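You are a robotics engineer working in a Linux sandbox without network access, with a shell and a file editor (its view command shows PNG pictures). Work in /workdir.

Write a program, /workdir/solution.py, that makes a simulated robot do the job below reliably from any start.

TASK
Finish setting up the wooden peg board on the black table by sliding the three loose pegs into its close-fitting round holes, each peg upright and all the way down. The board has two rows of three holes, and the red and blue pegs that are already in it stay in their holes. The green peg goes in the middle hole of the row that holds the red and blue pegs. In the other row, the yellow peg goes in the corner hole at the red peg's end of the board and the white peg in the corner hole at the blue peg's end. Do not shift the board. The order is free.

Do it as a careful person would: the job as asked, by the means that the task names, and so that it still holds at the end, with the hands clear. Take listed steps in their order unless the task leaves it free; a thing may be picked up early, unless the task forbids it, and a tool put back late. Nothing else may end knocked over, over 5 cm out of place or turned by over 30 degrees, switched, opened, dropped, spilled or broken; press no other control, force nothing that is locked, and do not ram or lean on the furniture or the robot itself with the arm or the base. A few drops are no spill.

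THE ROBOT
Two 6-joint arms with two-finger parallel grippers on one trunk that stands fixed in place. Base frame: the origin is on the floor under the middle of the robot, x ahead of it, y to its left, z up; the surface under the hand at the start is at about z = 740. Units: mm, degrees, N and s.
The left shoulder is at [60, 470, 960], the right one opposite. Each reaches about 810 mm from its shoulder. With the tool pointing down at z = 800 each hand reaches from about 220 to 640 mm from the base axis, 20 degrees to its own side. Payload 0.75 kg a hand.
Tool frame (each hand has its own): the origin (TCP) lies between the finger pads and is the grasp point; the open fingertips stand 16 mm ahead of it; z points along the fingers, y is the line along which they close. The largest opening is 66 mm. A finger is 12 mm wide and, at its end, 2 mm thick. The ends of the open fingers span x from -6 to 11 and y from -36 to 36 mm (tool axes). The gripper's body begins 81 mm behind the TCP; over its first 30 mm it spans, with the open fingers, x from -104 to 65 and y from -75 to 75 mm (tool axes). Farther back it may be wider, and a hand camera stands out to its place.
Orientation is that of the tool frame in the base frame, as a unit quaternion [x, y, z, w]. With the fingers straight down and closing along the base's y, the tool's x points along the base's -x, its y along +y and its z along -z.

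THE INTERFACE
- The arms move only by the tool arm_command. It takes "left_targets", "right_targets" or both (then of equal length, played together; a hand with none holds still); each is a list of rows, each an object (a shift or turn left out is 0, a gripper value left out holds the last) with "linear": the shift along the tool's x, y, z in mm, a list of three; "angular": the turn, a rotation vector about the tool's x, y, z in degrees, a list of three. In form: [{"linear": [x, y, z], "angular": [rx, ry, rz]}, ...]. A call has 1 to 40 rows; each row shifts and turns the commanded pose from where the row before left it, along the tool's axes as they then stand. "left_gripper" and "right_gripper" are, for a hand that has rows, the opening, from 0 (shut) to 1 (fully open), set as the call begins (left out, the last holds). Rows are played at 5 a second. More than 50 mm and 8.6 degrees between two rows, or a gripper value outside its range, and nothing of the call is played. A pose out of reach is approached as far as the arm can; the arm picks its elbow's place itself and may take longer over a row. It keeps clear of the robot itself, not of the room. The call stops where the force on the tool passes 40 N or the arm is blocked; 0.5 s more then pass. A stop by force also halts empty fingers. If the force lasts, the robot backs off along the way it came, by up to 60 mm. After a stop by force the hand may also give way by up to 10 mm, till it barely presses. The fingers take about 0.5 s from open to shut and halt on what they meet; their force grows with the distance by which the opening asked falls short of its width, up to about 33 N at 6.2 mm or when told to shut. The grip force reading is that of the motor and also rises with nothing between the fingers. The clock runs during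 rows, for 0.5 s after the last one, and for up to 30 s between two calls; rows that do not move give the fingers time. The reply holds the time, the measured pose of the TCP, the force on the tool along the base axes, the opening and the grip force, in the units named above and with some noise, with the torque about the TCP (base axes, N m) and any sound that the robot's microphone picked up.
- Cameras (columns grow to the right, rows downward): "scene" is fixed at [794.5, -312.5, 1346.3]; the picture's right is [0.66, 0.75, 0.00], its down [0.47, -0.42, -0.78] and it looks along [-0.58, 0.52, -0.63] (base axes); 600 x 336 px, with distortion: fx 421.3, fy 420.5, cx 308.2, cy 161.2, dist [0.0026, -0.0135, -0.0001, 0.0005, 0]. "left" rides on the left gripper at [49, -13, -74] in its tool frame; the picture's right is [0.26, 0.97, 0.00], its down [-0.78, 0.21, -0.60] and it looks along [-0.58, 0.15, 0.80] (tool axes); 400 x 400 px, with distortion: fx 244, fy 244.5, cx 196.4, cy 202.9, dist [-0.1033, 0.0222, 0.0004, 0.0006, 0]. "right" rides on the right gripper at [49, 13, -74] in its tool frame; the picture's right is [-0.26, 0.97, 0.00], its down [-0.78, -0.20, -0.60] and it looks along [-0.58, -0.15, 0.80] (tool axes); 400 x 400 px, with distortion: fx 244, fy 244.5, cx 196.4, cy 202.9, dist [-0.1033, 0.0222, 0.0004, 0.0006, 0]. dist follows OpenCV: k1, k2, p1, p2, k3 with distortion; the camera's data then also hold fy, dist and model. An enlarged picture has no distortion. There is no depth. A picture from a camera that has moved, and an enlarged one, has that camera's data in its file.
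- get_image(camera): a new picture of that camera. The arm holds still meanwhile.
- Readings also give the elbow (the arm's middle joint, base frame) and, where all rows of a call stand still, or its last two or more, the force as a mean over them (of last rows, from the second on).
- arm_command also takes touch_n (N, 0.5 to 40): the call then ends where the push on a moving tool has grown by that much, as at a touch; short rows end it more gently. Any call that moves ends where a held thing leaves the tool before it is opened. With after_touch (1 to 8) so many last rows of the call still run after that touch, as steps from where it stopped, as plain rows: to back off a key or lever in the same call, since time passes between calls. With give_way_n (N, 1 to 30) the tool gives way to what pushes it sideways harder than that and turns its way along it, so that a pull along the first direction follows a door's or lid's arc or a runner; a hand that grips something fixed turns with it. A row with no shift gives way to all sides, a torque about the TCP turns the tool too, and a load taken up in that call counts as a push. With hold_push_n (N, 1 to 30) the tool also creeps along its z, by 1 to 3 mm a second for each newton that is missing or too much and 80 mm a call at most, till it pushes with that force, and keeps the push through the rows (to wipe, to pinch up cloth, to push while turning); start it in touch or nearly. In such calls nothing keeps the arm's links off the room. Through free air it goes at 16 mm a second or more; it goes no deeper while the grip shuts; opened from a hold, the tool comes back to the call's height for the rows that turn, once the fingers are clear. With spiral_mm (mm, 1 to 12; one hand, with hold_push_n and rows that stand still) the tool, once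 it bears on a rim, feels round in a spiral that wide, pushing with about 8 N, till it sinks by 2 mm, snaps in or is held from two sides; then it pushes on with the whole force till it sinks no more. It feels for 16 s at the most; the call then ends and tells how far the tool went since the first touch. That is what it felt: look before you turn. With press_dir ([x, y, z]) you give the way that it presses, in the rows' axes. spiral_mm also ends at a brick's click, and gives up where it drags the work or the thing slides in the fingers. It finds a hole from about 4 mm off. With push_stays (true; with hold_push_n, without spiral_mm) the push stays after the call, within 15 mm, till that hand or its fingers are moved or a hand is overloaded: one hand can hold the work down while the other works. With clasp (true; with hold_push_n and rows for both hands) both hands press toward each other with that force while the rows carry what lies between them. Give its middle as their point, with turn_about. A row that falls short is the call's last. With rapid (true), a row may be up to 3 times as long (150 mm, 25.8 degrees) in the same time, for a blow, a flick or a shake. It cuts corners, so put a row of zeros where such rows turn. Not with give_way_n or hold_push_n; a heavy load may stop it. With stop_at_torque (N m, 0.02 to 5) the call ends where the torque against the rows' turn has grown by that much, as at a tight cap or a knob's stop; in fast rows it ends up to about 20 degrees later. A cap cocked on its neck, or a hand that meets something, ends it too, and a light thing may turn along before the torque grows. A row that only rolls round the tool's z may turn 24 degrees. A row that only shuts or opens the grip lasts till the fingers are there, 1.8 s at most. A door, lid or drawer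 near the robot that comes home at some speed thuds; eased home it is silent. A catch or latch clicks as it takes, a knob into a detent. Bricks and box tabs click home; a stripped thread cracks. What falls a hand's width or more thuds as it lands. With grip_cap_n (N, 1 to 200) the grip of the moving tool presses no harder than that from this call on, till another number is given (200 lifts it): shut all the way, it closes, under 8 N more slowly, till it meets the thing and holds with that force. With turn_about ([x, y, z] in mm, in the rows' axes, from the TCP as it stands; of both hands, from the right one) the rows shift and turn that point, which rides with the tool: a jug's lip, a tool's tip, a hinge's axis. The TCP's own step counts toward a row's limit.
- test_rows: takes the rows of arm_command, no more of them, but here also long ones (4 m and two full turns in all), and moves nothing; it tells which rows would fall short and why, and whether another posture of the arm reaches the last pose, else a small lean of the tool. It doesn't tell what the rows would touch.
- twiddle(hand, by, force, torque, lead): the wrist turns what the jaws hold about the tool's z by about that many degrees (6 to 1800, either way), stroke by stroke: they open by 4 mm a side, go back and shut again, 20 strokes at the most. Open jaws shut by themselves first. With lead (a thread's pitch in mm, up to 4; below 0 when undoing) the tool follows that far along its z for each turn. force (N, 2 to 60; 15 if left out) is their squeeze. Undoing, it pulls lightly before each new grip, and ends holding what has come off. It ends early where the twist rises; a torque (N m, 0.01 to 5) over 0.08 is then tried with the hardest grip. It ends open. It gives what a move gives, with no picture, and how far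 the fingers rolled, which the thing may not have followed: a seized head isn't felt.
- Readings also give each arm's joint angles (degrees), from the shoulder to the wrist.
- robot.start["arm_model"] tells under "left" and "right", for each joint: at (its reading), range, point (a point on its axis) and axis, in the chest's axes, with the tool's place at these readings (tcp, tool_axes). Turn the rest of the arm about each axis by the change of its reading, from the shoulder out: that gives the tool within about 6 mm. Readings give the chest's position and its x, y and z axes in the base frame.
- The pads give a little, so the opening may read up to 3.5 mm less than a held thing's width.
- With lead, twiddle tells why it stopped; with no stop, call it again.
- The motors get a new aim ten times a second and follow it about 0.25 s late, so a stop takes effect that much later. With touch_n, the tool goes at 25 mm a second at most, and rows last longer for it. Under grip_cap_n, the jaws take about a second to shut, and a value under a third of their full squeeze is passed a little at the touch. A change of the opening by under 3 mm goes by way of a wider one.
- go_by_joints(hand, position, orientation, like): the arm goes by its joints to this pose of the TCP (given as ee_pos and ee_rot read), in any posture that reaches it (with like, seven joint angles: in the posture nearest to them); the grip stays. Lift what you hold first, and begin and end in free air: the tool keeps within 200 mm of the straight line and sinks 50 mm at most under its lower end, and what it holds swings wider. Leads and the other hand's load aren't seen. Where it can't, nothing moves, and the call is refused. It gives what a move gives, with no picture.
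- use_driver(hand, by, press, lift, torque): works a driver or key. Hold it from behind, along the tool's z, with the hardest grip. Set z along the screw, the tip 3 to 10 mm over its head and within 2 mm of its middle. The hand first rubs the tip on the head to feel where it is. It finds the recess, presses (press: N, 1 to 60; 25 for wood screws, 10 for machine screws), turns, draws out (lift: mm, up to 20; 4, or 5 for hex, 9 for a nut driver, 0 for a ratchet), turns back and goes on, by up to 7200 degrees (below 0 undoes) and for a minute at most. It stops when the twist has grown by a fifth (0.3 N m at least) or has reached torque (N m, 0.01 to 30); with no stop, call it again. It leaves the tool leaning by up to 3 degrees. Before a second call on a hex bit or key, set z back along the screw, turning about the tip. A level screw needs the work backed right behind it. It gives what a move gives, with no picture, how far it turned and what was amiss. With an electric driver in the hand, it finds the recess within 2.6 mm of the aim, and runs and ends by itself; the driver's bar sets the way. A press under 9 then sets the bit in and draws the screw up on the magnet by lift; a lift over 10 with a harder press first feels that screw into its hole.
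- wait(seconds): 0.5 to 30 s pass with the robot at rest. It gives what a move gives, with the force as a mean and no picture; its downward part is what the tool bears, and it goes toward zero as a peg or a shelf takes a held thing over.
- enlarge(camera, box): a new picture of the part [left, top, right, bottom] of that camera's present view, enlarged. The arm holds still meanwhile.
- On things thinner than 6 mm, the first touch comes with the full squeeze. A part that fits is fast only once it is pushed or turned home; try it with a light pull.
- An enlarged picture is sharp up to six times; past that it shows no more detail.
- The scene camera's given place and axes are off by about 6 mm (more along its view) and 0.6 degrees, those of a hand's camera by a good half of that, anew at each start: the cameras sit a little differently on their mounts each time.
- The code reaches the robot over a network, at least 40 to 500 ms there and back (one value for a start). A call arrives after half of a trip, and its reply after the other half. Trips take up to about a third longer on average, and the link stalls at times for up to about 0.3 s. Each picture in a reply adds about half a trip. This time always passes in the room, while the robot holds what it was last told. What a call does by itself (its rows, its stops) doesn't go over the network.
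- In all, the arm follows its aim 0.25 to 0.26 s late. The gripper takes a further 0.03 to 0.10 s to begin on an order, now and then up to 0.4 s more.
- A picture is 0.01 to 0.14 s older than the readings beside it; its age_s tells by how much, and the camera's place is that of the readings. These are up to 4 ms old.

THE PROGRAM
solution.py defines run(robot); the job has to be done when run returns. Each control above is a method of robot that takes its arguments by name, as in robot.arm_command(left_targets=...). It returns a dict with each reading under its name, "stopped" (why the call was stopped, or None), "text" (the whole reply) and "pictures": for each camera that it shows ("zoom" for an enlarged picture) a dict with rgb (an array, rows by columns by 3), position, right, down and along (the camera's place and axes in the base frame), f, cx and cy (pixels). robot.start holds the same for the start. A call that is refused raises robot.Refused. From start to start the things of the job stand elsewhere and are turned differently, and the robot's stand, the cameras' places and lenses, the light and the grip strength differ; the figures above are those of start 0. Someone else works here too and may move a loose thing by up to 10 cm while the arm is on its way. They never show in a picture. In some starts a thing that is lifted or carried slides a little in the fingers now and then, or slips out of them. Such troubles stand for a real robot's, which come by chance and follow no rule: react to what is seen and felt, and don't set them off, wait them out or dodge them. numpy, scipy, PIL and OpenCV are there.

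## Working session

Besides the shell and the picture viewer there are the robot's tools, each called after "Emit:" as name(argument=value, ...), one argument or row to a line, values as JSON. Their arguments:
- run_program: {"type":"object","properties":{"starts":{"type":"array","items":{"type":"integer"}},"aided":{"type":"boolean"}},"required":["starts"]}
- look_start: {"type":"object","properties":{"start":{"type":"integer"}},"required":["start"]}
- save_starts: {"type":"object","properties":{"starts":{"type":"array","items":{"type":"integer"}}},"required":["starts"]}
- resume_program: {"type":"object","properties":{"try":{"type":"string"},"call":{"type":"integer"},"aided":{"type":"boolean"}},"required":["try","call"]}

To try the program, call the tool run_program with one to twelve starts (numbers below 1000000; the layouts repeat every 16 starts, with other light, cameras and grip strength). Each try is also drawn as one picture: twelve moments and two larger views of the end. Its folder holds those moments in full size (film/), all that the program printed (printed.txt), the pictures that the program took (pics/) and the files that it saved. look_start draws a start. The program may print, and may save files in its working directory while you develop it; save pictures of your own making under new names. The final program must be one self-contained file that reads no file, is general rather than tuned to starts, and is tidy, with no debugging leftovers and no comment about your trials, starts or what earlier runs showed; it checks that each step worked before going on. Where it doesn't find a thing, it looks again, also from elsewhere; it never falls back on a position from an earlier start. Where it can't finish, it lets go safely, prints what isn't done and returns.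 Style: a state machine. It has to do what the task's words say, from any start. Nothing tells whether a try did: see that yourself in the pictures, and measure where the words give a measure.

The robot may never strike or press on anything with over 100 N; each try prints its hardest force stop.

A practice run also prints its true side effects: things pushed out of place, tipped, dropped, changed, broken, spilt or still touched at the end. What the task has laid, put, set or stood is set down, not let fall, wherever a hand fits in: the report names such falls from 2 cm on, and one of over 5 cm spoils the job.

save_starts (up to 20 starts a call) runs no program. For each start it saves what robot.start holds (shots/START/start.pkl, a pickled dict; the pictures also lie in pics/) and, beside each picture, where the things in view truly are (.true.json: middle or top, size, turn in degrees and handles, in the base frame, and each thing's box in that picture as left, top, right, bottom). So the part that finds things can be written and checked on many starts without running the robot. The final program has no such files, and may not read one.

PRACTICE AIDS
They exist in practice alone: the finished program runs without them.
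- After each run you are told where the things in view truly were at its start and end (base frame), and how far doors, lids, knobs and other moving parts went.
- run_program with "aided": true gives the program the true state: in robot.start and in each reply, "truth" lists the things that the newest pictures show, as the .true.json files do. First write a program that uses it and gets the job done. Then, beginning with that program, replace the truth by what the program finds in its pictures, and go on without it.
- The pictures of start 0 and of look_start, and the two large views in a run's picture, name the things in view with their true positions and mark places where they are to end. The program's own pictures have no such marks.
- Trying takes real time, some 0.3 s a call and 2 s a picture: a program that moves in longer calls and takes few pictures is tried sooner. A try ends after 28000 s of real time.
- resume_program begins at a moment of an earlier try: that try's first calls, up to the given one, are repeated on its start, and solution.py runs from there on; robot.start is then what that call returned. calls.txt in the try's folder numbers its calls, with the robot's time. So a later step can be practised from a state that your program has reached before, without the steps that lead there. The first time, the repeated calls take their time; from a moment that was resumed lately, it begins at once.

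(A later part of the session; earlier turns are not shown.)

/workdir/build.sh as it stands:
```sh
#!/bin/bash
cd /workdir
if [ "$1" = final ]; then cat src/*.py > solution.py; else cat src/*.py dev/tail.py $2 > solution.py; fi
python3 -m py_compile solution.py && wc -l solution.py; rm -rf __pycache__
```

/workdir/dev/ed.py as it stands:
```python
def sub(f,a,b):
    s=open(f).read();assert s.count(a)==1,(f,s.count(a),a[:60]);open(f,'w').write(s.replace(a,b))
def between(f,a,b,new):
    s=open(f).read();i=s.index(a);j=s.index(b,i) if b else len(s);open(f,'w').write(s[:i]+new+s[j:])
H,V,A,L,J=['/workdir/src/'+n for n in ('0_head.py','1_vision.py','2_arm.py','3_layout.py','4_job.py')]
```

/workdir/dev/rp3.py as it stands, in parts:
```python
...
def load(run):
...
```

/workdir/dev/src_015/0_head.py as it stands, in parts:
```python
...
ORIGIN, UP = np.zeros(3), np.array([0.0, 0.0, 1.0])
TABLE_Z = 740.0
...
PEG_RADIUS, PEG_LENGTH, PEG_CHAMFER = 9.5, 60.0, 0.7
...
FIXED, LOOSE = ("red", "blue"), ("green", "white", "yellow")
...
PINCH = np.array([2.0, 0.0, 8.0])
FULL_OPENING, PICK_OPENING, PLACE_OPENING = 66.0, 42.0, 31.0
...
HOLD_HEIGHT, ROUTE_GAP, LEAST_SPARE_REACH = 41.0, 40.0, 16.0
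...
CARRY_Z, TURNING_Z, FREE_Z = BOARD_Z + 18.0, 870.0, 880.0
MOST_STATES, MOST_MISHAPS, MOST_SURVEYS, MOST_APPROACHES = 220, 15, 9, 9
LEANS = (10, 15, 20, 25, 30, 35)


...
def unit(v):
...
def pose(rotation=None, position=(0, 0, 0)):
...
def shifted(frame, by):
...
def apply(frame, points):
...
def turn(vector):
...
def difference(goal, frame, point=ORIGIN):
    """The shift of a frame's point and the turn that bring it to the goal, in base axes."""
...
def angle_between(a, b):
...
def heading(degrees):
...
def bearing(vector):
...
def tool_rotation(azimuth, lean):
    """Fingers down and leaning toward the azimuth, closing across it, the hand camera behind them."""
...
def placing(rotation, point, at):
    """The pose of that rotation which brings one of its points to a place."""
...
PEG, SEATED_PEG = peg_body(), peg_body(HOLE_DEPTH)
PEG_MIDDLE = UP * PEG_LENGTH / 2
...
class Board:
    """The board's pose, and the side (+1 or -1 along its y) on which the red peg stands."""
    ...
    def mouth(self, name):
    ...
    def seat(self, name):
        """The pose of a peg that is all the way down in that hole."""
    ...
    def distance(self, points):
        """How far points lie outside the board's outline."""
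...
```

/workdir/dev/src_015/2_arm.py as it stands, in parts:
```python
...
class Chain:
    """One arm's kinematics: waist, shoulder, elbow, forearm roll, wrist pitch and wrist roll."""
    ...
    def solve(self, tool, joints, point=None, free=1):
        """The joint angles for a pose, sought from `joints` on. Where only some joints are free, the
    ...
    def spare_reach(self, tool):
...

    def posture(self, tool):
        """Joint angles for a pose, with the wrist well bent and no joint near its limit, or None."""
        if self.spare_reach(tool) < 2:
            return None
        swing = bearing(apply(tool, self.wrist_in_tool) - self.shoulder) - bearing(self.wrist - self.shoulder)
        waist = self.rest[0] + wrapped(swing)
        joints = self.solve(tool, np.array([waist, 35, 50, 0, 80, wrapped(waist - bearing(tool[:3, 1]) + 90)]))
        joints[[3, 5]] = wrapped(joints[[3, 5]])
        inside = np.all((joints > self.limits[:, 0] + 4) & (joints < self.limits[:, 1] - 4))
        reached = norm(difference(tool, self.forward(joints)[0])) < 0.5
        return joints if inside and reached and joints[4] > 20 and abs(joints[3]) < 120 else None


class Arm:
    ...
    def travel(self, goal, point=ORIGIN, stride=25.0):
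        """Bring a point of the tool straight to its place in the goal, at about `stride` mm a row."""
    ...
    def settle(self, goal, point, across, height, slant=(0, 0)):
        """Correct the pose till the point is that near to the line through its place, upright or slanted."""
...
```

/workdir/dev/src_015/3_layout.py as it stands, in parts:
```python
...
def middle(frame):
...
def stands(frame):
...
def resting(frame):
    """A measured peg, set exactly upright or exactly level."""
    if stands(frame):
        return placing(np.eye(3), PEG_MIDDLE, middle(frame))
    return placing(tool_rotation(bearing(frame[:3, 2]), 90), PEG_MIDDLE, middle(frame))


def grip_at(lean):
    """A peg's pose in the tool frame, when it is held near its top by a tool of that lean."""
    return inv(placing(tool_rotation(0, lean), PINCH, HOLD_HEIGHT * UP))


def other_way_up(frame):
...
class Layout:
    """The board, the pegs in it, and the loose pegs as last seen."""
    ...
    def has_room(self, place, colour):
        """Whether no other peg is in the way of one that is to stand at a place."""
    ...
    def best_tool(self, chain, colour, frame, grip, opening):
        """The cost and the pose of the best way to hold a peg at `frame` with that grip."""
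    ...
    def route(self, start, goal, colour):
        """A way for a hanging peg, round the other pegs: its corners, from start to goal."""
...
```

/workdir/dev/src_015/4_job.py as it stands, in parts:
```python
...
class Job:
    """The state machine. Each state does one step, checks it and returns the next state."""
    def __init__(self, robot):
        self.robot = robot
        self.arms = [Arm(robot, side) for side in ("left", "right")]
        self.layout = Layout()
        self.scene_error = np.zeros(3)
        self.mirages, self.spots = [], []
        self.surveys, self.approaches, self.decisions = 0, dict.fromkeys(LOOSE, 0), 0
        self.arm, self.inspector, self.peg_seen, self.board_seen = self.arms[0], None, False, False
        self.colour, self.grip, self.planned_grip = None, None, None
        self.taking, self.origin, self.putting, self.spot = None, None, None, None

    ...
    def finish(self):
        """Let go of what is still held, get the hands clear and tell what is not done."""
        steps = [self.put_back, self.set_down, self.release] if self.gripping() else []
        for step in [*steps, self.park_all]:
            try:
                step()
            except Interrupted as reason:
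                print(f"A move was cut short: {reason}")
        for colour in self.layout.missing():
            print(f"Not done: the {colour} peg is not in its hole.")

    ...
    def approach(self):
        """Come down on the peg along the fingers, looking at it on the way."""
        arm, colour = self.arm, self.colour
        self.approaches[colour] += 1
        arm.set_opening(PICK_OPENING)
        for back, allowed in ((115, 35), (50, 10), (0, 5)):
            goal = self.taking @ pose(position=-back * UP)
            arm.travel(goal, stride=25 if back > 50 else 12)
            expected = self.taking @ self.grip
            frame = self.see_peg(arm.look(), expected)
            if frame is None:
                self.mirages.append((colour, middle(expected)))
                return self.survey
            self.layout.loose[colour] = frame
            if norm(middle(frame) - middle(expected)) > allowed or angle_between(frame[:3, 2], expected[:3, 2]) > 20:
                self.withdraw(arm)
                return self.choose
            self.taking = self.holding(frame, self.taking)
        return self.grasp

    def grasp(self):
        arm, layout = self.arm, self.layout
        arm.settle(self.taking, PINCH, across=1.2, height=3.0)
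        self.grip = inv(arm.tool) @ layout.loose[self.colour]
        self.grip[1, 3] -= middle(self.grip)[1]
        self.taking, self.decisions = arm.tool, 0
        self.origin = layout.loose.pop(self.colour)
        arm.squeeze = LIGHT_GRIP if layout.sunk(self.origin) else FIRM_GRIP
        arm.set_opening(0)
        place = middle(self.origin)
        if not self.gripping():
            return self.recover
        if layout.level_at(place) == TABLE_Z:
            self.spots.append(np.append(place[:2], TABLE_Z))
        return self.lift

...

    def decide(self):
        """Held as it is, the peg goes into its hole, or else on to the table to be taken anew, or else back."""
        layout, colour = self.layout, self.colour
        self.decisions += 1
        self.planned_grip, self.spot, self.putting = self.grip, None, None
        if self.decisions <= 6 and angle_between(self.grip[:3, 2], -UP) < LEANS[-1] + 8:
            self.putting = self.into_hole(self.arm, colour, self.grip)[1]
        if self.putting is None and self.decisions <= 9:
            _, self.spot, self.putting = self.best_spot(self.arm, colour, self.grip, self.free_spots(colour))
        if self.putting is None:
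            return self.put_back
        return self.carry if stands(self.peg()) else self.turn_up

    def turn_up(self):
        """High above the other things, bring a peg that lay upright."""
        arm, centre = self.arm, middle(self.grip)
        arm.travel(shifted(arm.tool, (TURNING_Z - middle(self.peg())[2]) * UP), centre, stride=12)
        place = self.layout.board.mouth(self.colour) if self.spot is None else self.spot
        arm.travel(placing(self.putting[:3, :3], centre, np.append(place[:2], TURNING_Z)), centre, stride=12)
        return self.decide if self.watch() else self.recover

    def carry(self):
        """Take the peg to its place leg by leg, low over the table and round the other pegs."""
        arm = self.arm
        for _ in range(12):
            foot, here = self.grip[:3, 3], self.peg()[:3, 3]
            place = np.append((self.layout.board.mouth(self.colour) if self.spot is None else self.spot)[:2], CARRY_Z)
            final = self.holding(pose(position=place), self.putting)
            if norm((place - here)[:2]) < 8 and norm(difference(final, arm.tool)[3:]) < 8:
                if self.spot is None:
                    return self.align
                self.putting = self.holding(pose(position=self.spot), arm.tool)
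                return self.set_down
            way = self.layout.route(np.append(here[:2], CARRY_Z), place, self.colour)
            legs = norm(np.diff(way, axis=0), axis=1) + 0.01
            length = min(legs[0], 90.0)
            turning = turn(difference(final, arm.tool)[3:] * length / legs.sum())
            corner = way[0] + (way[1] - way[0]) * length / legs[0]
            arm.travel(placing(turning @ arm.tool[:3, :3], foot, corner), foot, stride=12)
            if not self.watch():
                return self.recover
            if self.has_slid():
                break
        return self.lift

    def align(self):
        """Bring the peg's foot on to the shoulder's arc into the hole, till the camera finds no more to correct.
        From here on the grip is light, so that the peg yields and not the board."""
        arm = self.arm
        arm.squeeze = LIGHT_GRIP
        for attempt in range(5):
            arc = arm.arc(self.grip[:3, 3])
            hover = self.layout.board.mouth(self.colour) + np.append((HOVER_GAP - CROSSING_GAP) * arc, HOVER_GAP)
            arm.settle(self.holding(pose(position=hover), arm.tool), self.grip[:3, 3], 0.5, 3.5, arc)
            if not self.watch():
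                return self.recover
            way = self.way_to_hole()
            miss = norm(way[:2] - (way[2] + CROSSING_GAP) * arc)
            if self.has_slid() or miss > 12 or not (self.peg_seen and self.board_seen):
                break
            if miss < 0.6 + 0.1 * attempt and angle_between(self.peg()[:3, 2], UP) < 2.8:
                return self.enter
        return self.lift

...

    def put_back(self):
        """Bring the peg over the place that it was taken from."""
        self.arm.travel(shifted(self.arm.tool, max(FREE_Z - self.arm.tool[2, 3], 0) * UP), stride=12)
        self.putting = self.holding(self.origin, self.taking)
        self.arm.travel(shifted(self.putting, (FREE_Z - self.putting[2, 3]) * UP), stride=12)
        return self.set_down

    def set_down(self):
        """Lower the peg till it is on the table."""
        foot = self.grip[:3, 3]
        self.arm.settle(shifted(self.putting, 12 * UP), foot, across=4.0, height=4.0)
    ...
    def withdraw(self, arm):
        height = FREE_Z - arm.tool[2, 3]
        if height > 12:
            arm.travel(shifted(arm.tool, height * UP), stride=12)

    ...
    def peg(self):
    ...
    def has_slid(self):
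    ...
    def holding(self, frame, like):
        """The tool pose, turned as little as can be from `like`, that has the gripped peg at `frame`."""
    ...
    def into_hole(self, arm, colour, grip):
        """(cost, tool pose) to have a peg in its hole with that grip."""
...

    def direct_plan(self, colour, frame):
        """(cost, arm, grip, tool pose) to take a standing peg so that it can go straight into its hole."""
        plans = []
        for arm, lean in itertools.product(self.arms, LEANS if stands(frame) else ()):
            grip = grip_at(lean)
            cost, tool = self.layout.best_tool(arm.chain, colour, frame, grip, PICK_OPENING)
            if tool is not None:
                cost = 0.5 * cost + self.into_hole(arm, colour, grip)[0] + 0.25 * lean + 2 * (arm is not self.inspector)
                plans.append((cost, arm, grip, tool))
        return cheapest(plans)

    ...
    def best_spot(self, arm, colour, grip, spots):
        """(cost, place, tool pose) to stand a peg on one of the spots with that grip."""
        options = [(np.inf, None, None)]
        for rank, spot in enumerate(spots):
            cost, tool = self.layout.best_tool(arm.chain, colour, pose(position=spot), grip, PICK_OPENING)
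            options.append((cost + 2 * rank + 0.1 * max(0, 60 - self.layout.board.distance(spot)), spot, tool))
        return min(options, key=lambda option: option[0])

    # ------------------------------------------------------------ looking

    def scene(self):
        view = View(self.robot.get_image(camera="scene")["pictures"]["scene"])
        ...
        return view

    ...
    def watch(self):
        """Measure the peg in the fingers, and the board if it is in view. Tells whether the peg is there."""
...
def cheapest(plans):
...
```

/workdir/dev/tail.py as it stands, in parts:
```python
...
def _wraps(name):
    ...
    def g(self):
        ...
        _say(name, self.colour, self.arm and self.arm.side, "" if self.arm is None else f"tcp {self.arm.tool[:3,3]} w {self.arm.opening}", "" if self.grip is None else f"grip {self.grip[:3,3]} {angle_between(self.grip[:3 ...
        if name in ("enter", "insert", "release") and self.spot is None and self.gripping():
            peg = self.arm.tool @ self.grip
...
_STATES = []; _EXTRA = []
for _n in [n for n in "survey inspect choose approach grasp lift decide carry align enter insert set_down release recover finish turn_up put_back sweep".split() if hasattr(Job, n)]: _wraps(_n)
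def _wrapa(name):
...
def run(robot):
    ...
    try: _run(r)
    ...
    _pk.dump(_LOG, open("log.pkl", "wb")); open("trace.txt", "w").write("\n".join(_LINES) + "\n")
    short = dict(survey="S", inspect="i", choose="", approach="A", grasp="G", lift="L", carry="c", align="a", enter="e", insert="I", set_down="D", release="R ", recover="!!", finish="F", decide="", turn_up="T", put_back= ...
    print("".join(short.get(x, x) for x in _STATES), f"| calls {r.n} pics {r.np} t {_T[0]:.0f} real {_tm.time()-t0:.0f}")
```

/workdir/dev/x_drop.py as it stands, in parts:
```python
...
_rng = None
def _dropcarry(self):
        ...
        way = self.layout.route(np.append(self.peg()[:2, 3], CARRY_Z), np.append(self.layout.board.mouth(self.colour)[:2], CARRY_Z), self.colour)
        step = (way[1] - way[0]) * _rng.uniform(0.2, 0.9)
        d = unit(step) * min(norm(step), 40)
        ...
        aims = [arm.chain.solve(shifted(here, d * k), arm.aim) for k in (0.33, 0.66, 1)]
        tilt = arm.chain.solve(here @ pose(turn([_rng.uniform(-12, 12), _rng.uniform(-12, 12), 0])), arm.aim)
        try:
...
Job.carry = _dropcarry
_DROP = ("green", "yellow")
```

Emit:
run_program(
  starts=[0,2,4,6],
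)

```text
start 0: the program ran to its end; ended at 439 s after 200 calls; force stops 0; side effects: none; picture: runs/017_start0/film.png
truly, at the start (base frame, mm): wooden peg middle [518.0, -67.0, 770.0], turned -159.0 degrees; back middle hole top [448.0, 50.0, 746.0], turned -90.0 degrees; wooden peg middle [444.0, 180.0, 770.0], turned -90.0 degrees; front left hole top [400.0, 98.0, 746.0], turned -90.0 degrees; wooden peg middle [416.0, -88.0, 770.0], turned 5.0 degrees; front right hole top [400.0, 2.0, 746.0], turned -90.0 degrees; wooden peg middle [448.0, 2.0, 776.0], turned -90.0 degrees; peg board middle [424.0, 50.0, 753.0], turned -90.0 degrees; wooden peg middle [448.0, 98.0, 776.0], turned -90.0 degrees; tumbler middle [595.0, 130.0, 786.0], turned -90.0 degrees
truly, at the end (base frame, mm): wooden peg middle [446.0, 49.0, 776.0], turned -119.0 degrees; back middle hole top [446.0, 49.0, 746.0], turned -91.0 degrees; wooden peg middle [399.0, 97.0, 776.0], turned -97.0 degrees; front left hole top [399.0, 97.0, 746.0], turned -91.0 degrees; wooden peg middle [398.0, 1.0, 776.0], turned 13.0 degrees; front right hole top [398.0, 1.0, 746.0], turned -91.0 degrees; foam ball middle [626.0, -401.0, 772.0], turned -87.0 degrees; foam ball middle [658.0, -592.0, 773.0], turned -75.0 degrees; spare ball middle [690.0, 493.0, 775.0], turned -90.0 degrees; wooden peg middle [447.0, 97.0, 776.0], turned -91.0 degrees; spare ball middle [684.0, 566.0, 775.0], turned -90.0 degrees; second target rod middle [702.0, -396.0, 774.0], turned to 0.0 degrees (shut 0.0, open 8.0)
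truly, parts that move: second target rod turns from 0 (shut) to 8 (open) degrees: 0 at the start, 0 to 0 on the way, 0 at the end
A move was cut short: test drop
A move was cut short: test drop
SiAGL!!R iAGLcDR iAGLcaeLcaeIR iAGLcaeIR iiAGL!!R iAGLcaeIR iF | calls 200 pics 62 t 439 real 343

start 2: the program ran to its end; ended at 382 s after 163 calls; force stops 0; side effects: none; picture: runs/017_start2/film.png
truly, at the start (base frame, mm): wooden peg middle [467.0, -34.0, 770.0], turned -145.0 degrees; back middle hole top [354.0, 95.0, 746.0], turned -90.0 degrees; wooden peg middle [350.0, 225.0, 770.0], turned -90.0 degrees; front left hole top [306.0, 143.0, 746.0], turned -90.0 degrees; wooden peg middle [294.0, -59.0, 770.0], turned -25.0 degrees; front right hole top [306.0, 47.0, 746.0], turned -90.0 degrees; wooden peg middle [354.0, 143.0, 776.0], turned -90.0 degrees; wooden peg middle [354.0, 47.0, 776.0], turned -90.0 degrees; peg board middle [330.0, 95.0, 753.0], turned -90.0 degrees; tumbler middle [595.0, 80.0, 786.0], turned -90.0 degrees; lid middle [730.0, 80.0, 900.0], turned -60.0 degrees; travel mug middle [730.0, 80.0, 816.0], turned -60.0 degrees
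truly, at the end (base frame, mm): wooden peg middle [455.0, 65.0, 750.0], turned -142.0 degrees; back middle hole top [354.0, 95.0, 746.0], turned -90.0 degrees; wooden peg middle [306.0, 143.0, 776.0], turned -91.0 degrees; front left hole top [306.0, 143.0, 746.0], turned -90.0 degrees; wooden peg middle [306.0, 47.0, 776.0], turned 7.0 degrees; front right hole top [306.0, 47.0, 746.0], turned -90.0 degrees; foam ball middle [626.0, -451.0, 772.0], turned -87.0 degrees; wooden peg middle [354.0, 143.0, 776.0], turned -90.0 degrees; spare ball middle [690.0, 443.0, 775.0], turned -90.0 degrees; peg board middle [330.0, 95.0, 753.0], turned -90.0 degrees; second target rod middle [702.0, -446.0, 774.0], turned to 0.0 degrees (shut 0.0, open 8.0); foam ball middle [658.0, -642.0, 773.0], turned -75.0 degrees
truly, parts that move: second target rod turns from 0 (shut) to 8 (open) degrees: 0 at the start, 0 to 0 on the way, 0 at the end
A move was cut short: test drop
A move was cut short: test drop
Not done: the green peg is not in its hole.
SiAGL!!R iAGLcaeLcaeIR iAGL!!R iAGLcaeIR iSiSiSiSiSiSiSiSiSF | calls 163 pics 64 t 382 real 331

start 4: the program ran to its end; ended at 247 s after 133 calls; force stops 0; side effects: none; picture: runs/017_start4/film.png
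truly, at the start (base frame, mm): wooden peg middle [490.0, -180.0, 770.0], turned -149.0 degrees; back middle hole top [404.0, -84.0, 746.0], turned -90.0 degrees; wooden peg middle [400.0, 46.0, 770.0], turned -90.0 degrees; front left hole top [356.0, -36.0, 746.0], turned -90.0 degrees; wooden peg middle [378.0, -347.0, 770.0], turned -168.0 degrees; front right hole top [356.0, -132.0, 746.0], turned -90.0 degrees; wooden peg middle [404.0, -36.0, 776.0], turned -90.0 degrees; peg board middle [380.0, -84.0, 753.0], turned -90.0 degrees; wooden peg middle [404.0, -132.0, 776.0], turned -90.0 degrees; tumbler middle [645.0, 30.0, 786.0], turned -90.0 degrees; foam ball middle [676.0, -501.0, 772.0], turned -87.0 degrees; second target rod middle [752.0, -496.0, 774.0], turned to 0.0 degrees (shut 0.0, open 8.0); lid middle [780.0, 30.0, 900.0], turned -60.0 degrees
truly, at the end (base frame, mm): wooden peg middle [405.0, -84.0, 776.0], turned -131.0 degrees; back middle hole top [404.0, -84.0, 746.0], turned -90.0 degrees; wooden peg middle [356.0, -36.0, 776.0], turned -104.0 degrees; front left hole top [356.0, -36.0, 746.0], turned -90.0 degrees; wooden peg middle [356.0, -132.0, 776.0], turned -141.0 degrees; front right hole top [356.0, -132.0, 746.0], turned -90.0 degrees; wooden peg middle [404.0, -132.0, 776.0], turned -90.0 degrees; foam ball middle [676.0, -501.0, 772.0], turned -87.0 degrees; peg board middle [380.0, -84.0, 753.0], turned -90.0 degrees
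truly, parts that move: second target rod turns from 0 (shut) to 8 (open) degrees: 0 at the start, 0 to 0 on the way, 0 at the end
A move was cut short: test drop
A move was cut short: test drop
SiAGL!!R iAGLcaeIR iAGLcaeIR iAGL!!R iAGLcaeIR iF | calls 133 pics 48 t 247 real 206

start 6: the program ran to its end; ended at 289 s after 152 calls; force stops 0; side effects: none; picture: runs/017_start6/film.png
truly, at the start (base frame, mm): wooden peg middle [338.0, -146.0, 770.0], turned -150.0 degrees; back middle hole top [304.0, 45.0, 746.0], turned -90.0 degrees; wooden peg middle [300.0, 175.0, 770.0], turned -90.0 degrees; front left hole top [256.0, 93.0, 746.0], turned -90.0 degrees; wooden peg middle [257.0, -199.0, 770.0], turned 9.0 degrees; front right hole top [256.0, -3.0, 746.0], turned -90.0 degrees; wooden peg middle [304.0, 93.0, 776.0], turned -90.0 degrees; wooden peg middle [304.0, -3.0, 776.0], turned -90.0 degrees; peg board middle [280.0, 45.0, 753.0], turned -90.0 degrees; foam ball middle [576.0, -451.0, 772.0], turned -87.0 degrees; tumbler middle [545.0, 80.0, 786.0], turned -90.0 degrees; second target rod middle [652.0, -446.0, 774.0], turned to 0.0 degrees (shut 0.0, open 8.0); lid middle [680.0, 80.0, 900.0], turned -60.0 degrees
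truly, at the end (base frame, mm): wooden peg middle [304.0, 44.0, 776.0], turned -145.0 degrees; back middle hole top [304.0, 45.0, 746.0], turned -90.0 degrees; wooden peg middle [256.0, 93.0, 776.0], turned -67.0 degrees; front left hole top [256.0, 93.0, 746.0], turned -90.0 degrees; wooden peg middle [256.0, -4.0, 776.0], turned -4.0 degrees; front right hole top [256.0, -3.0, 746.0], turned -90.0 degrees; foam ball middle [576.0, -451.0, 772.0], turned -87.0 degrees; spare ball middle [640.0, 443.0, 775.0], turned -90.0 degrees; second target rod middle [652.0, -446.0, 774.0], turned to 0.0 degrees (shut 0.0, open 8.0); foam ball middle [608.0, -642.0, 773.0], turned -75.0 degrees; wooden peg middle [304.0, 93.0, 776.0], turned -90.0 degrees; fifth target rod middle [667.0, -627.0, 774.0], turned to 0.0 degrees (shut 0.0, open 8.0); ball tray middle [700.0, 480.0, 757.0], turned -88.0 degrees
truly, parts that move: second target rod turns from 0 (shut) to 8 (open) degrees: 0 at the start, 0 to 0 on the way, 0 at the end; fifth target rod turns from 0 (shut) to 8 (open) degrees: 0 at the start, 0 to 0 on the way, 0 at the end
A move was cut short: test drop
A move was cut short: test drop
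SiAGL!!R iAGLcaeIR iAGLcaeIR iiAGL!!R iAGLcaeIR iF | calls 152 pics 53 t 289 real 237
```

```bash
cd /workdir && grep -A1 "choose" runs/017_start2/trace.txt | grep loose | tail -12 | cut -c1-200; cat dev/t_plan.py; python3 - <<'E'
import pickle
d=pickle.load(open('/workdir/shots/2/start.pkl','rb'));print(d['arm_model']['right']['range'])
E
```

```text
[272]     loose {'green': ([460.0, 58.0, 750.0], 'LYING')} ['white', 'yellow']
[281]     loose {'green': ([461.0, 58.0, 750.0], 'LYING')} ['white', 'yellow']
[289]     loose {'green': ([460.0, 58.0, 750.0], 'LYING')} ['white', 'yellow']
[298]     loose {'green': ([461.0, 59.0, 750.0], 'LYING')} ['white', 'yellow']
[306]     loose {'green': ([460.0, 59.0, 750.0], 'LYING')} ['white', 'yellow']
[317]     loose {'green': ([460.0, 59.0, 750.0], 'LYING')} ['white', 'yellow']
[326]     loose {'green': ([460.0, 59.0, 750.0], 'LYING')} ['white', 'yellow']
[336]     loose {'green': ([460.0, 58.0, 750.0], 'LYING')} ['white', 'yellow']
[344]     loose {'green': ([461.0, 57.0, 750.0], 'LYING')} ['white', 'yellow']
[354]     loose {'green': ([460.0, 59.0, 750.0], 'LYING')} ['white', 'yellow']
[363]     loose {'green': ([460.0, 59.0, 750.0], 'LYING')} ['white', 'yellow']
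[373]     loose {'green': ([460.0, 58.0, 750.0], 'LYING')} ['white', 'yellow']
exec(open('/workdir/dev/lib.py').read())
class R: pass
for s in range(16):
    d=pickle.load(open(f'/workdir/shots/{s}/start.pkl','rb'));r=R();r.start=d
    th=json.load(open(f'/workdir/shots/{s}/pics/000_scene.true.json'))['things']
    pegs=np.array([t['centre'] for t in th if t['name']=='wooden peg' and t['centre'][2]<773]);B=np.array([t['centre'] for t in th if t['name']=='peg board'][0])
    if s==0: j=Job(r)
    L=j.layout=Layout();L.board=Board(pose(position=[B[0],B[1],766]),1)
    L.loose={c:pose(position=[p[0],p[1],740]) for c,p in zip(('green','yellow','white'),pegs)}
    o=f'{s:2d}';t0=time.time()
    for c in LOOSE:
        p=j.direct_plan(c,L.loose[c])
        if p is None: o+=f' | {c} NONE'
        else:
            ch=p[1].chain;c2,t2=L.best_tool(ch,c,L.board.seat(c),p[2],PLACE_OPENING)
            az=lambda t:wrapped(bearing(t[:3,1])-90-bearing(t[:3,3]-ch.shoulder))
            o+=f' | {c[0]} {p[1].side[0]} {p[0]:.0f} lean{angle_between(p[2][:3,2],-UP):.0f} sp{ch.spare_reach(p[3]):.0f}/{ch.spare_reach(t2):.0f} gap{L.clearance(p[3],PICK_OPENING,c):.0f}/{L.clearance(t2,PLACE_OPENING,c):.0f} az{az(p[3]):.0f}/{az(t2):.0f} r{len(L.route(L.loose[c][:3,3]+44*UP,L.board.mouth(c)+18*UP,c))}'
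        L.loose.pop(c);L.seated.append(c)
    print(o,f'{time.time()-t0:.1f}s')
[[-175.0, 175.0], [-104.0, 70.0], [0.0, 0.0], [2.0, 178.0], [-175.0, 175.0], [-105.0, 126.0], [-175.0, 175.0]]
```

View /workdir/runs/017_start2/film.png

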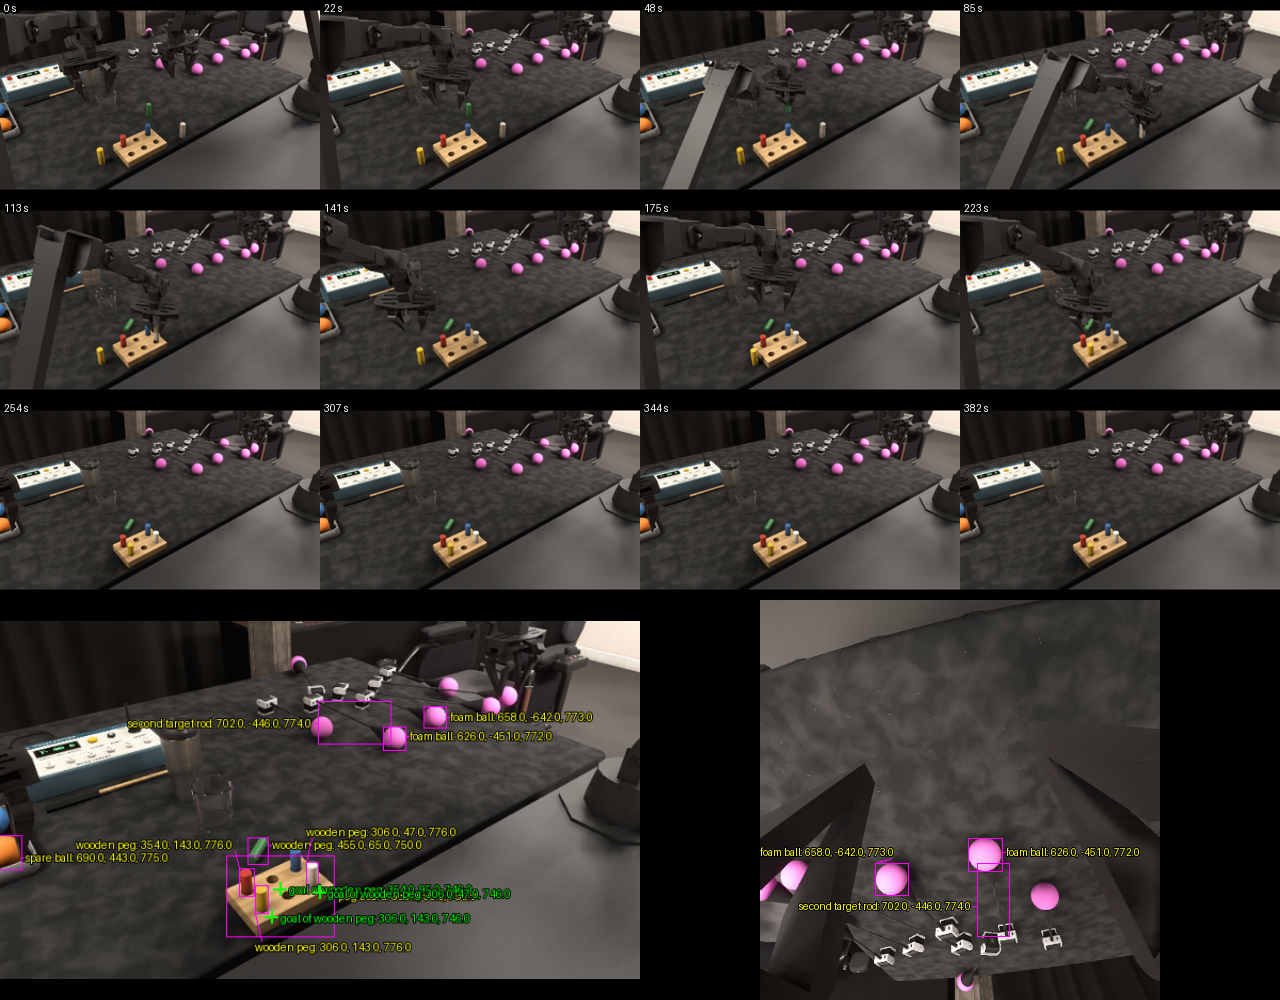

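```bash
cd /workdir && cat > dev/t_lie.py <<'E'
exec(open('/workdir/dev/lib.py').read())
d=pickle.load(open(f'/workdir/shots/2/start.pkl','rb'))
ch=[Chain(d,s) for s in('left','right')]
print(ch[0].length,ch[0].wrist_in_tool,ch[0].shoulder)
L=Layout();L.board=Board(pose(position=[100,900,766]),1)
for y in (250,100,0,-150,-300):
  for x in (260,330,400,470,540):
    o=f'{x} {y:4d} '
    for leans in ((55,),(65,),(75,),(90,),(110,130)):
        s=''
        for h in range(0,180,15):
            f=placing(tool_rotation(h,90),PEG_MIDDLE,np.array([x,y,749.5]))
            ok=any(L.best_tool(c,'g',e,grip_at(l),PICK_OPENING)[1] is not None for c in ch for e in (f,other_way_up(f)) for l in leans)
            s+='#' if ok else '.'
        o+=s+'  '
    # standing placements
    s=''
    for l in (45,55,65,70,75):
        s+='#' if any(L.best_tool(c,'g',pose(position=[x,y,740]),grip_at(l),PICK_OPENING)[1] is not None for c in ch) else '.'
    print(o,s)
E
python3 dev/t_lie.py
```

```text
605.9217089180995 [  -0.02    0.02 -199.71] [ 60.19 470.19 960.  ]
260  250 #####...####  #####...####  #####...####  #...........  #####.....##   ####.
330  250 ############  ############  ############  ############  #########..#   ####.
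400  250 ############  ############  ############  ############  #########..#   ####.
470  250 #########...  ############  ############  ############  ##########.#   ####.
540  250 .########...  ##########..  ##########.#  ############  ############   ####.
260  100 #####...####  #####...####  #####...####  #...........  #####...####   ####.
330  100 #########..#  ############  ############  ############  #########.##   ####.
400  100 ########...#  ########...#  ############  ############  ############   ####.
470  100 ########...#  #########.##  #########.##  ############  ############   ####.
540  100 ###..####..#  ###..#######  ###..#######  ............  ###..#######   ####.
260    0 #####...####  #####...####  #####...####  #...........  #####...####   ####.
330    0 ..#########.  .###########  ############  ############  ############   ####.
400    0 ############  ############  ############  ############  ############   ####.
470    0 ###..###..##  ###.#####.##  ###.#####.##  ............  ############   ####.
540    0 .##.##.##.##  ..#.#...#.#.  ............  ............  .#####.#####   ####.
260 -150 #####...####  #####...####  #####...####  #...........  ###.....####   ####.
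330 -150 ############  ############  ############  ############  ###..#######   ####.
400 -150 ##...#######  ############  ############  ############  ###.########   ####.
470 -150 #....#######  ##..########  ############  ############  ############   ####.
540 -150 #...####.###  ##.#########  ##.#########  ##.#########  ############   ####.
260 -300 #####...####  #####...####  #####...####  #...........  ##......####   ####.
330 -300 ############  ############  ############  ############  ##..########   ####.
400 -300 ############  ############  ############  ############  #..#########   ####.
470 -300 ############  ############  ############  ############  #..#########   ####.
540 -300 ....########  ...#########  ############  ############  ############   ####.
```

```bash
cd /workdir && python3 - <<'E'
exec(open('dev/ed.py').read())
sub(H,"LEANS = (10, 15, 20, 25, 30, 35)\n","""
# Angles between the fingers and a held peg: to put it into its hole, to stand it on the table from where it
# stood or from where it lay, and to lay it elsewhere.
LEANS, SHIFTING_LEANS = (10, 15, 20, 25, 30, 35), (15, 30, 45)
RAISING_LEANS, LAYING_LEANS = (55, 65), (80, 105, 125)
""")
sub(L,'''    """A peg's pose in the tool frame, when it is held near its top by a tool of that lean."""
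    return inv(placing(tool_rotation(0, lean), PINCH, HOLD_HEIGHT * UP))
''','''    """A peg's pose in the tool frame, when it is held near its top by a tool of that lean. A lying peg is
    held nearer to the fingertips, to keep them off the table."""
    pinch = PINCH + 2.5 * UP * (lean >= RAISING_LEANS[0])
    return inv(placing(tool_rotation(0, lean), pinch, HOLD_HEIGHT * UP))


def lying(place, azimuth):
    return placing(tool_rotation(azimuth, 90), PEG_MIDDLE, place)
''')
sub(L,'''    return placing(tool_rotation(bearing(frame[:3, 2]), 90), PEG_MIDDLE, middle(frame))
''','''    return lying(middle(frame), bearing(frame[:3, 2]))
''')
sub(A,'''    def posture(self, tool):''','''    def within_reach(self, tool):
        """That pose, drawn toward the shoulder if it is too far out."""
        inward = unit(self.shoulder - apply(tool, self.wrist_in_tool))
        return shifted(tool, max(LEAST_SPARE_REACH - self.spare_reach(tool), 0) * inward)

    def posture(self, tool):''')
sub(J,"self.taking, self.origin, self.putting, self.spot = None, None, None, None","self.taking, self.origin, self.putting, self.rest = None, None, None, None")
sub(J,"steps = [self.put_back, self.set_down, self.release]","steps = [self.put_back, self.swing, self.set_down, self.release]")
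sub(J,"""            goal = self.taking @ pose(position=-back * UP)
            arm.travel(goal, stride""","""            arm.travel(arm.chain.within_reach(self.taking @ pose(position=-back * UP)), stride""")
sub(J,"arm.settle(self.taking, PINCH, across=1.2, height=3.0)","arm.settle(self.taking, PINCH, across=1.2, height=3.0 if stands(layout.loose[self.colour]) else 2.0)")
between(J,"    def decide(self):","    def align(self):",'''    def decide(self):
        """Held as it is, the peg goes into its hole, or else on to the table to be taken anew, or else back."""
        colour = self.colour
        self.decisions += 1
        self.planned_grip, self.rest, self.putting = self.grip, None, None
        if self.decisions <= 6 and angle_between(self.grip[:3, 2], -UP) < LEANS[-1] + 8:
            self.putting = self.into_hole(self.arm, colour, self.grip)[1]
        if self.putting is None and self.decisions <= 9:
            _, self.rest, self.putting = self.best_rest(self.arm, colour, self.grip, self.rests(colour))
        if self.putting is None:
            return self.put_back
        return self.carry if stands(self.peg()) and stands(self.putting @ self.grip) else self.swing

    def swing(self):
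        """High above the other things, turn the peg as it is to go down and take it to its place."""
        arm, centre = self.arm, middle(self.grip)
        for tool in (arm.tool, self.putting):
            aloft = shifted(tool, (TURNING_Z - apply(tool, centre)[2]) * UP)
            arm.travel(arm.chain.within_reach(aloft), centre, stride=12)
        if not self.watch():
            return self.recover
        return self.decide if self.rest is None or self.has_slid() else self.set_down

    def carry(self):
        """Take the peg to its place leg by leg, low over the table and round the other pegs."""
        arm = self.arm
        for _ in range(12):
            foot, here = self.grip[:3, 3], self.peg()[:3, 3]
            goal = self.layout.board.seat(self.colour) if self.rest is None else self.rest
            place = np.append(goal[:2, 3], CARRY_Z)
            final = self.holding(pose(position=place), self.putting)
            if norm((place - here)[:2]) < 8 and norm(difference(final, arm.tool)[3:]) < 8:
                return self.align if self.rest is None else self.set_down
            way = self.layout.route(np.append(here[:2], CARRY_Z), place, self.colour)
            legs = norm(np.diff(way, axis=0), axis=1) + 0.01
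            length = min(legs[0], 90.0)
            turning = turn(difference(final, arm.tool)[3:] * length / legs.sum())
            corner = way[0] + (way[1] - way[0]) * length / legs[0]
            arm.travel(placing(turning @ arm.tool[:3, :3], foot, corner), foot, stride=12)
            if not self.watch():
                return self.recover
            if self.has_slid():
                break
        return self.lift

''')
between(J,"    def put_back(self):","        if not self.watch():\n            return self.recover\n        for _ in range(4):",'''    def put_back(self):
        """With nowhere else to go, the peg returns to the place that it was taken from."""
        self.rest, self.putting = self.origin, self.holding(self.origin, self.taking)
        return self.swing

    def set_down(self):
        """Lower the peg till it is on the table."""
        foot = self.grip[:3, 3]
        self.arm.settle(shifted(self.holding(self.rest, self.putting), 12 * UP), foot, across=4.0, height=4.0)
''')
sub(J,"arm.travel(shifted(arm.tool, height * UP), stride=12)","arm.travel(arm.chain.within_reach(shifted(arm.tool, height * UP)), stride=12)")
between(J,"    def direct_plan(self","    # ------------------------------------------------------------ looking",'''    def takings(self, colour, frame, leans):
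        """(cost, arm, grip, tool pose) for each way to take a peg with one of these leans."""
        ends = [frame] if stands(frame) else [frame, other_way_up(frame)]
        for arm, end, lean in itertools.product(self.arms, ends, leans):
            grip = grip_at(lean)
            cost, tool = self.layout.best_tool(arm.chain, colour, end, grip, PICK_OPENING)
            if tool is not None:
                yield 0.5 * cost + 0.25 * lean + 2 * (arm is not self.inspector), arm, grip, tool

    def direct_plan(self, colour, frame):
        """The best way to take a standing peg so that it can go straight into its hole, or None."""
        return cheapest((cost + self.into_hole(arm, colour, grip)[0], arm, grip, tool)
                        for cost, arm, grip, tool in self.takings(colour, frame, LEANS if stands(frame) else ()))

    def relay_plan(self, colour, frame):
        """The best way to take a peg so that it can be stood, or at least laid, in a better place, or None."""
        rests = self.rests(colour, middle(frame))
        for leans in [SHIFTING_LEANS] if stands(frame) else [RAISING_LEANS, LAYING_LEANS]:
            plan = cheapest((cost + self.best_rest(arm, colour, grip, rests)[0], arm, grip, tool)
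                            for cost, arm, grip, tool in self.takings(colour, frame, leans))
            if plan:
                return plan
        return None

    def rests(self, colour, *more):
        """(cost, pose) to leave a peg on the table where pegs have been, so that it can be taken again."""
        layout, rests = self.layout, []
        for rank, spot in enumerate([*self.spots, *more]):
            spot, room = np.append(spot[:2], TABLE_Z), layout.board.distance(spot)
            if room > 20 and layout.has_room(spot, colour):
                cost, frame = 2 * rank + 0.1 * max(0, 60 - room), pose(position=spot)
                rests.append((cost + 50 * (self.direct_plan(colour, frame) is None), frame))
                frames = [lying(spot + PEG_RADIUS * UP, azimuth) for azimuth in range(0, 360, 30) if room > 40]
                rests += [(cost + 100, frame) for frame in frames if any(self.takings(colour, frame, RAISING_LEANS))]
        return sorted(rests, key=lambda rest: rest[0])

    def best_rest(self, arm, colour, grip, rests):
        """(cost, the peg's pose, tool pose) of the best of these rests for that grip."""
        best = (np.inf, None, None)
        for cost, frame in rests:
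            if cost < best[0]:
                effort, tool = self.layout.best_tool(arm.chain, colour, frame, grip, PICK_OPENING)
                best = min(best, (cost + effort, frame, tool), key=lambda option: option[0])
        return best

''')
sub(J,"self.spots.append(np.append(place[:2], TABLE_Z))","self.spots.append(place)")
E
sed -i 's/self.spot is None/self.rest is None/; s/finish turn_up put_back sweep/finish swing put_back/; s/turn_up="T"/swing="T"/' dev/tail.py
cat > dev/t_lie2.py <<'E'
exec(open('/workdir/dev/lib.py').read())
class R: pass
rng=np.random.default_rng(1);n=bad=lay=0
for s in range(16):
    d=pickle.load(open(f'/workdir/shots/{s}/start.pkl','rb'));r=R();r.start=d
    th=json.load(open(f'/workdir/shots/{s}/pics/000_scene.true.json'))['things']
    pegs=np.array([t['centre'] for t in th if t['name']=='wooden peg' and t['centre'][2]<773]);B=np.array([t['centre'] for t in th if t['name']=='peg board'][0])
    if s==0: j=Job(r)
    for k,c in enumerate(('green','yellow','white')):
        L=j.layout=Layout();L.board=Board(pose(position=[B[0],B[1],766]),1);L.seated+=[x for x in LOOSE if x!=c];j.spots=list(pegs)
        while 1:
            p=pegs[k]+rng.uniform(0,1)*(L.board.mouth(c)-pegs[k])+rng.normal(0,35,3);p[2]=749.5;f=lying(p,rng.uniform(0,360))
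            if L.board.distance(apply(f,PEG)).min()>0: break
        L.loose={c:f};t0=time.time();pl=j.relay_plan(c,f);n+=1
        a=None if pl is None else angle_between(pl[2][:3,2],-UP)
        if pl is None or a>70: print(s,c,p[:2].round(),round(bearing(f[:3,2])),'gap %.0f'%L.board.distance(apply(f,PEG)).min(),a,'%.1fs'%(time.time()-t0))
print(n,'%.1fs'%(time.time()-t0))
E
python3 dev/t_lie2.py
```

```text
0 green [511.   4.] 112 gap 17 None 1.7s
2 green [419.  11.] -13 gap 10 80.0 3.5s
3 yellow [203. 161.] -99 gap 22 None 1.6s
4 green [ 444. -150.] -109 gap 14 None 2.1s
4 yellow [395.  10.] 164 gap 2 None 2.0s
5 yellow [324. 194.] -75 gap 17 80.0 3.7s
5 white [281.  -7.] -57 gap 6 None 2.4s
6 green [250. -72.] -172 gap 28 80.0 4.3s
7 white [245. -29.] 161 gap 3 80.0 3.6s
8 white [300.  45.] 69 gap 18 80.0 3.6s
11 green [594. -93.] 33 gap 92 125.00000000000001 2.0s
11 yellow [356. 100.] -77 gap 4 80.0 2.7s
12 green [516. -12.] -12 gap 55 None 1.9s
13 yellow [438.  43.] 19 gap 0 None 2.1s
13 white [ 364. -210.] -117 gap 54 80.0 3.5s
14 green [443.  -0.] 44 gap 4 105.00000000000001 2.2s
14 yellow [320. 147.] -20 gap 4 None 3.1s
15 yellow [298. 108.] -30 gap 5 None 2.8s
15 white [249. -90.] -161 gap 2 None 2.4s
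48 2.4s
```

```bash
cd /workdir && python3 - <<'E'
exec(open('dev/ed.py').read())
sub('dev/x_drop.py',"tilt = arm.chain.solve(here @ pose(turn([_rng.uniform(-12, 12), _rng.uniform(-12, 12), 0])), arm.aim)","""for _ in range(50):
            want = here @ pose(turn(24 * heading(_rng.uniform(0, 360))))
            if arm.chain.spare_reach(want) > 55 and arm.chain.posture(want) is not None: break
        tilt = arm.chain.solve(want, arm.aim)""")
sub('dev/x_drop.py',"_rng.uniform(0.2, 0.9)","_rng.uniform(0.1, 0.4)")
sub('dev/x_drop.py','("green", "yellow")','("green", "white")')
E
./build.sh dev dev/x_drop.py
```

```text
1502 solution.py
```

Emit:
run_program(
  starts=[2,4,7,12],
)

```text
start 2: the program ran to its end; ended at 451 s after 180 calls; force stops 0; side effects: none; picture: runs/018_start2/film.png
truly, at the start (base frame, mm): wooden peg middle [467.0, -34.0, 770.0], turned -145.0 degrees; back middle hole top [354.0, 95.0, 746.0], turned -90.0 degrees; wooden peg middle [350.0, 225.0, 770.0], turned -90.0 degrees; front left hole top [306.0, 143.0, 746.0], turned -90.0 degrees; wooden peg middle [294.0, -59.0, 770.0], turned -25.0 degrees; front right hole top [306.0, 47.0, 746.0], turned -90.0 degrees; wooden peg middle [354.0, 143.0, 776.0], turned -90.0 degrees; wooden peg middle [354.0, 47.0, 776.0], turned -90.0 degrees; peg board middle [330.0, 95.0, 753.0], turned -90.0 degrees; tumbler middle [595.0, 80.0, 786.0], turned -90.0 degrees; lid middle [730.0, 80.0, 900.0], turned -60.0 degrees; travel mug middle [730.0, 80.0, 816.0], turned -60.0 degrees
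truly, at the end (base frame, mm): wooden peg middle [454.0, -17.0, 750.0], turned -167.0 degrees; back middle hole top [354.0, 95.0, 746.0], turned -90.0 degrees; wooden peg middle [306.0, 143.0, 776.0], turned -101.0 degrees; front left hole top [306.0, 143.0, 746.0], turned -90.0 degrees; wooden peg middle [306.0, 47.0, 776.0], turned 13.0 degrees; front right hole top [306.0, 47.0, 746.0], turned -90.0 degrees; foam ball middle [626.0, -451.0, 772.0], turned -87.0 degrees; wooden peg middle [354.0, 143.0, 776.0], turned -90.0 degrees; spare ball middle [690.0, 443.0, 775.0], turned -90.0 degrees; peg board middle [330.0, 95.0, 753.0], turned -90.0 degrees; second target rod middle [702.0, -446.0, 774.0], turned to 0.0 degrees (shut 0.0, open 8.0); foam ball middle [658.0, -642.0, 773.0], turned -75.0 degrees
truly, parts that move: second target rod turns from 0 (shut) to 8 (open) degrees: 0 at the start, 0 to 0 on the way, 0 at the end
A move was cut short: test drop
A move was cut short: test drop
Not done: the green peg is not in its hole.
SiAGL!!R iAGL!!R iAGLcaeLcaeIR iAGLcaeIR iSiSiSiSiSiSiSiSiSF | calls 180 pics 65 t 451 real 436

start 4: the program ran to its end; ended at 494 s after 181 calls; force stops 0; side effects: none; picture: runs/018_start4/film.png
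truly, at the start (base frame, mm): wooden peg middle [490.0, -180.0, 770.0], turned -149.0 degrees; back middle hole top [404.0, -84.0, 746.0], turned -90.0 degrees; wooden peg middle [400.0, 46.0, 770.0], turned -90.0 degrees; front left hole top [356.0, -36.0, 746.0], turned -90.0 degrees; wooden peg middle [378.0, -347.0, 770.0], turned -168.0 degrees; front right hole top [356.0, -132.0, 746.0], turned -90.0 degrees; wooden peg middle [404.0, -36.0, 776.0], turned -90.0 degrees; peg board middle [380.0, -84.0, 753.0], turned -90.0 degrees; wooden peg middle [404.0, -132.0, 776.0], turned -90.0 degrees; tumbler middle [645.0, 30.0, 786.0], turned -90.0 degrees; foam ball middle [676.0, -501.0, 772.0], turned -87.0 degrees; second target rod middle [752.0, -496.0, 774.0], turned to 0.0 degrees (shut 0.0, open 8.0); lid middle [780.0, 30.0, 900.0], turned -60.0 degrees
truly, at the end (base frame, mm): wooden peg middle [404.0, -84.0, 776.0], turned -115.0 degrees; back middle hole top [404.0, -84.0, 746.0], turned -90.0 degrees; wooden peg middle [356.0, -36.0, 776.0], turned -94.0 degrees; front left hole top [356.0, -36.0, 746.0], turned -90.0 degrees; wooden peg middle [359.0, -309.0, 750.0], turned -139.0 degrees; front right hole top [356.0, -132.0, 746.0], turned -90.0 degrees; wooden peg middle [404.0, -132.0, 776.0], turned -90.0 degrees; foam ball middle [676.0, -501.0, 772.0], turned -87.0 degrees; peg board middle [380.0, -84.0, 753.0], turned -90.0 degrees
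truly, parts that move: second target rod turns from 0 (shut) to 8 (open) degrees: 0 at the start, 0 to 0 on the way, 0 at the end
A move was cut short: test drop
A move was cut short: test drop
Not done: the white peg is not in its hole.
Not done: the yellow peg is not in its hole.
SiAGL!!R iAGLcaeIR iAGL!!R iAGLcaeLcaeIR iSiASiASiSiSiSiSiSiSF | calls 181 pics 67 t 494 real 515

start 7: the program ran to its end; ended at 434 s after 175 calls; force stops 0; side effects: none; picture: runs/018_start7/film.png
truly, at the start (base frame, mm): wooden peg middle [408.0, -194.0, 770.0], turned -33.0 degrees; back middle hole top [354.0, 40.0, 746.0], turned -90.0 degrees; wooden peg middle [350.0, 170.0, 770.0], turned -90.0 degrees; front left hole top [306.0, 88.0, 746.0], turned -90.0 degrees; wooden peg middle [289.0, -81.0, 770.0], turned 70.0 degrees; front right hole top [306.0, -8.0, 746.0], turned -90.0 degrees; wooden peg middle [354.0, 88.0, 776.0], turned -90.0 degrees; wooden peg middle [354.0, -8.0, 776.0], turned -90.0 degrees; peg board middle [330.0, 40.0, 753.0], turned -90.0 degrees; tumbler middle [595.0, 30.0, 786.0], turned -90.0 degrees; spare ball middle [690.0, 393.0, 775.0], turned -90.0 degrees; travel mug middle [730.0, 30.0, 816.0], turned -60.0 degrees; spare ball middle [684.0, 466.0, 775.0], turned -90.0 degrees
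truly, at the end (base frame, mm): wooden peg middle [354.0, 40.0, 776.0], turned 20.0 degrees; back middle hole top [354.0, 40.0, 746.0], turned -90.0 degrees; wooden peg middle [307.0, 88.0, 776.0], turned -96.0 degrees; front left hole top [306.0, 88.0, 746.0], turned -90.0 degrees; wooden peg middle [325.0, -83.0, 750.0], turned -28.0 degrees; front right hole top [306.0, -8.0, 746.0], turned -90.0 degrees; foam ball middle [626.0, -501.0, 772.0], turned -87.0 degrees; spare ball middle [684.0, 466.0, 775.0], turned -90.0 degrees; wooden peg middle [354.0, 88.0, 776.0], turned -90.0 degrees; spare ball middle [690.0, 393.0, 775.0], turned -90.0 degrees; second target rod middle [702.0, -496.0, 774.0], turned to 0.0 degrees (shut 0.0, open 8.0)
truly, parts that move: second target rod turns from 0 (shut) to 8 (open) degrees: 0 at the start, 0 to 0 on the way, 0 at the end
A move was cut short: test drop
A move was cut short: test drop
Not done: the white peg is not in its hole.
SiAGL!!R iAGLcaeIR iAGL!!R iiAGLcaeLcaeIR iSiSiSiSiSiSiSiSiSF | calls 175 pics 70 t 434 real 446

start 12: the program ran to its end; ended at 385 s after 164 calls; force stops 0; side effects: none; picture: runs/018_start12/film.png
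truly, at the start (base frame, mm): wooden peg middle [517.0, -56.0, 770.0], turned 146.0 degrees; back middle hole top [404.0, 42.0, 746.0], turned -90.0 degrees; wooden peg middle [400.0, 172.0, 770.0], turned -90.0 degrees; front left hole top [356.0, 90.0, 746.0], turned -90.0 degrees; wooden peg middle [367.0, -173.0, 770.0], turned 144.0 degrees; front right hole top [356.0, -6.0, 746.0], turned -90.0 degrees; wooden peg middle [404.0, 90.0, 776.0], turned -90.0 degrees; wooden peg middle [404.0, -6.0, 776.0], turned -90.0 degrees; peg board middle [380.0, 42.0, 753.0], turned -90.0 degrees; tumbler middle [645.0, 80.0, 786.0], turned -90.0 degrees
truly, at the end (base frame, mm): wooden peg middle [482.0, -30.0, 750.0], turned -126.0 degrees; back middle hole top [404.0, 42.0, 746.0], turned -90.0 degrees; wooden peg middle [356.0, 90.0, 776.0], turned -98.0 degrees; front left hole top [356.0, 90.0, 746.0], turned -90.0 degrees; wooden peg middle [356.0, -6.0, 776.0], turned 148.0 degrees; front right hole top [356.0, -6.0, 746.0], turned -90.0 degrees; foam ball middle [676.0, -451.0, 772.0], turned -87.0 degrees; wooden peg middle [404.0, 90.0, 776.0], turned -90.0 degrees
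A move was cut short: test drop
A move was cut short: test drop
Not done: the green peg is not in its hole.
SiAGL!!R iAGL!!R iAGLcaeIR iiAGLcaeIR iSiSiSiSiSiSiSiSiSF | calls 164 pics 63 t 385 real 374
```

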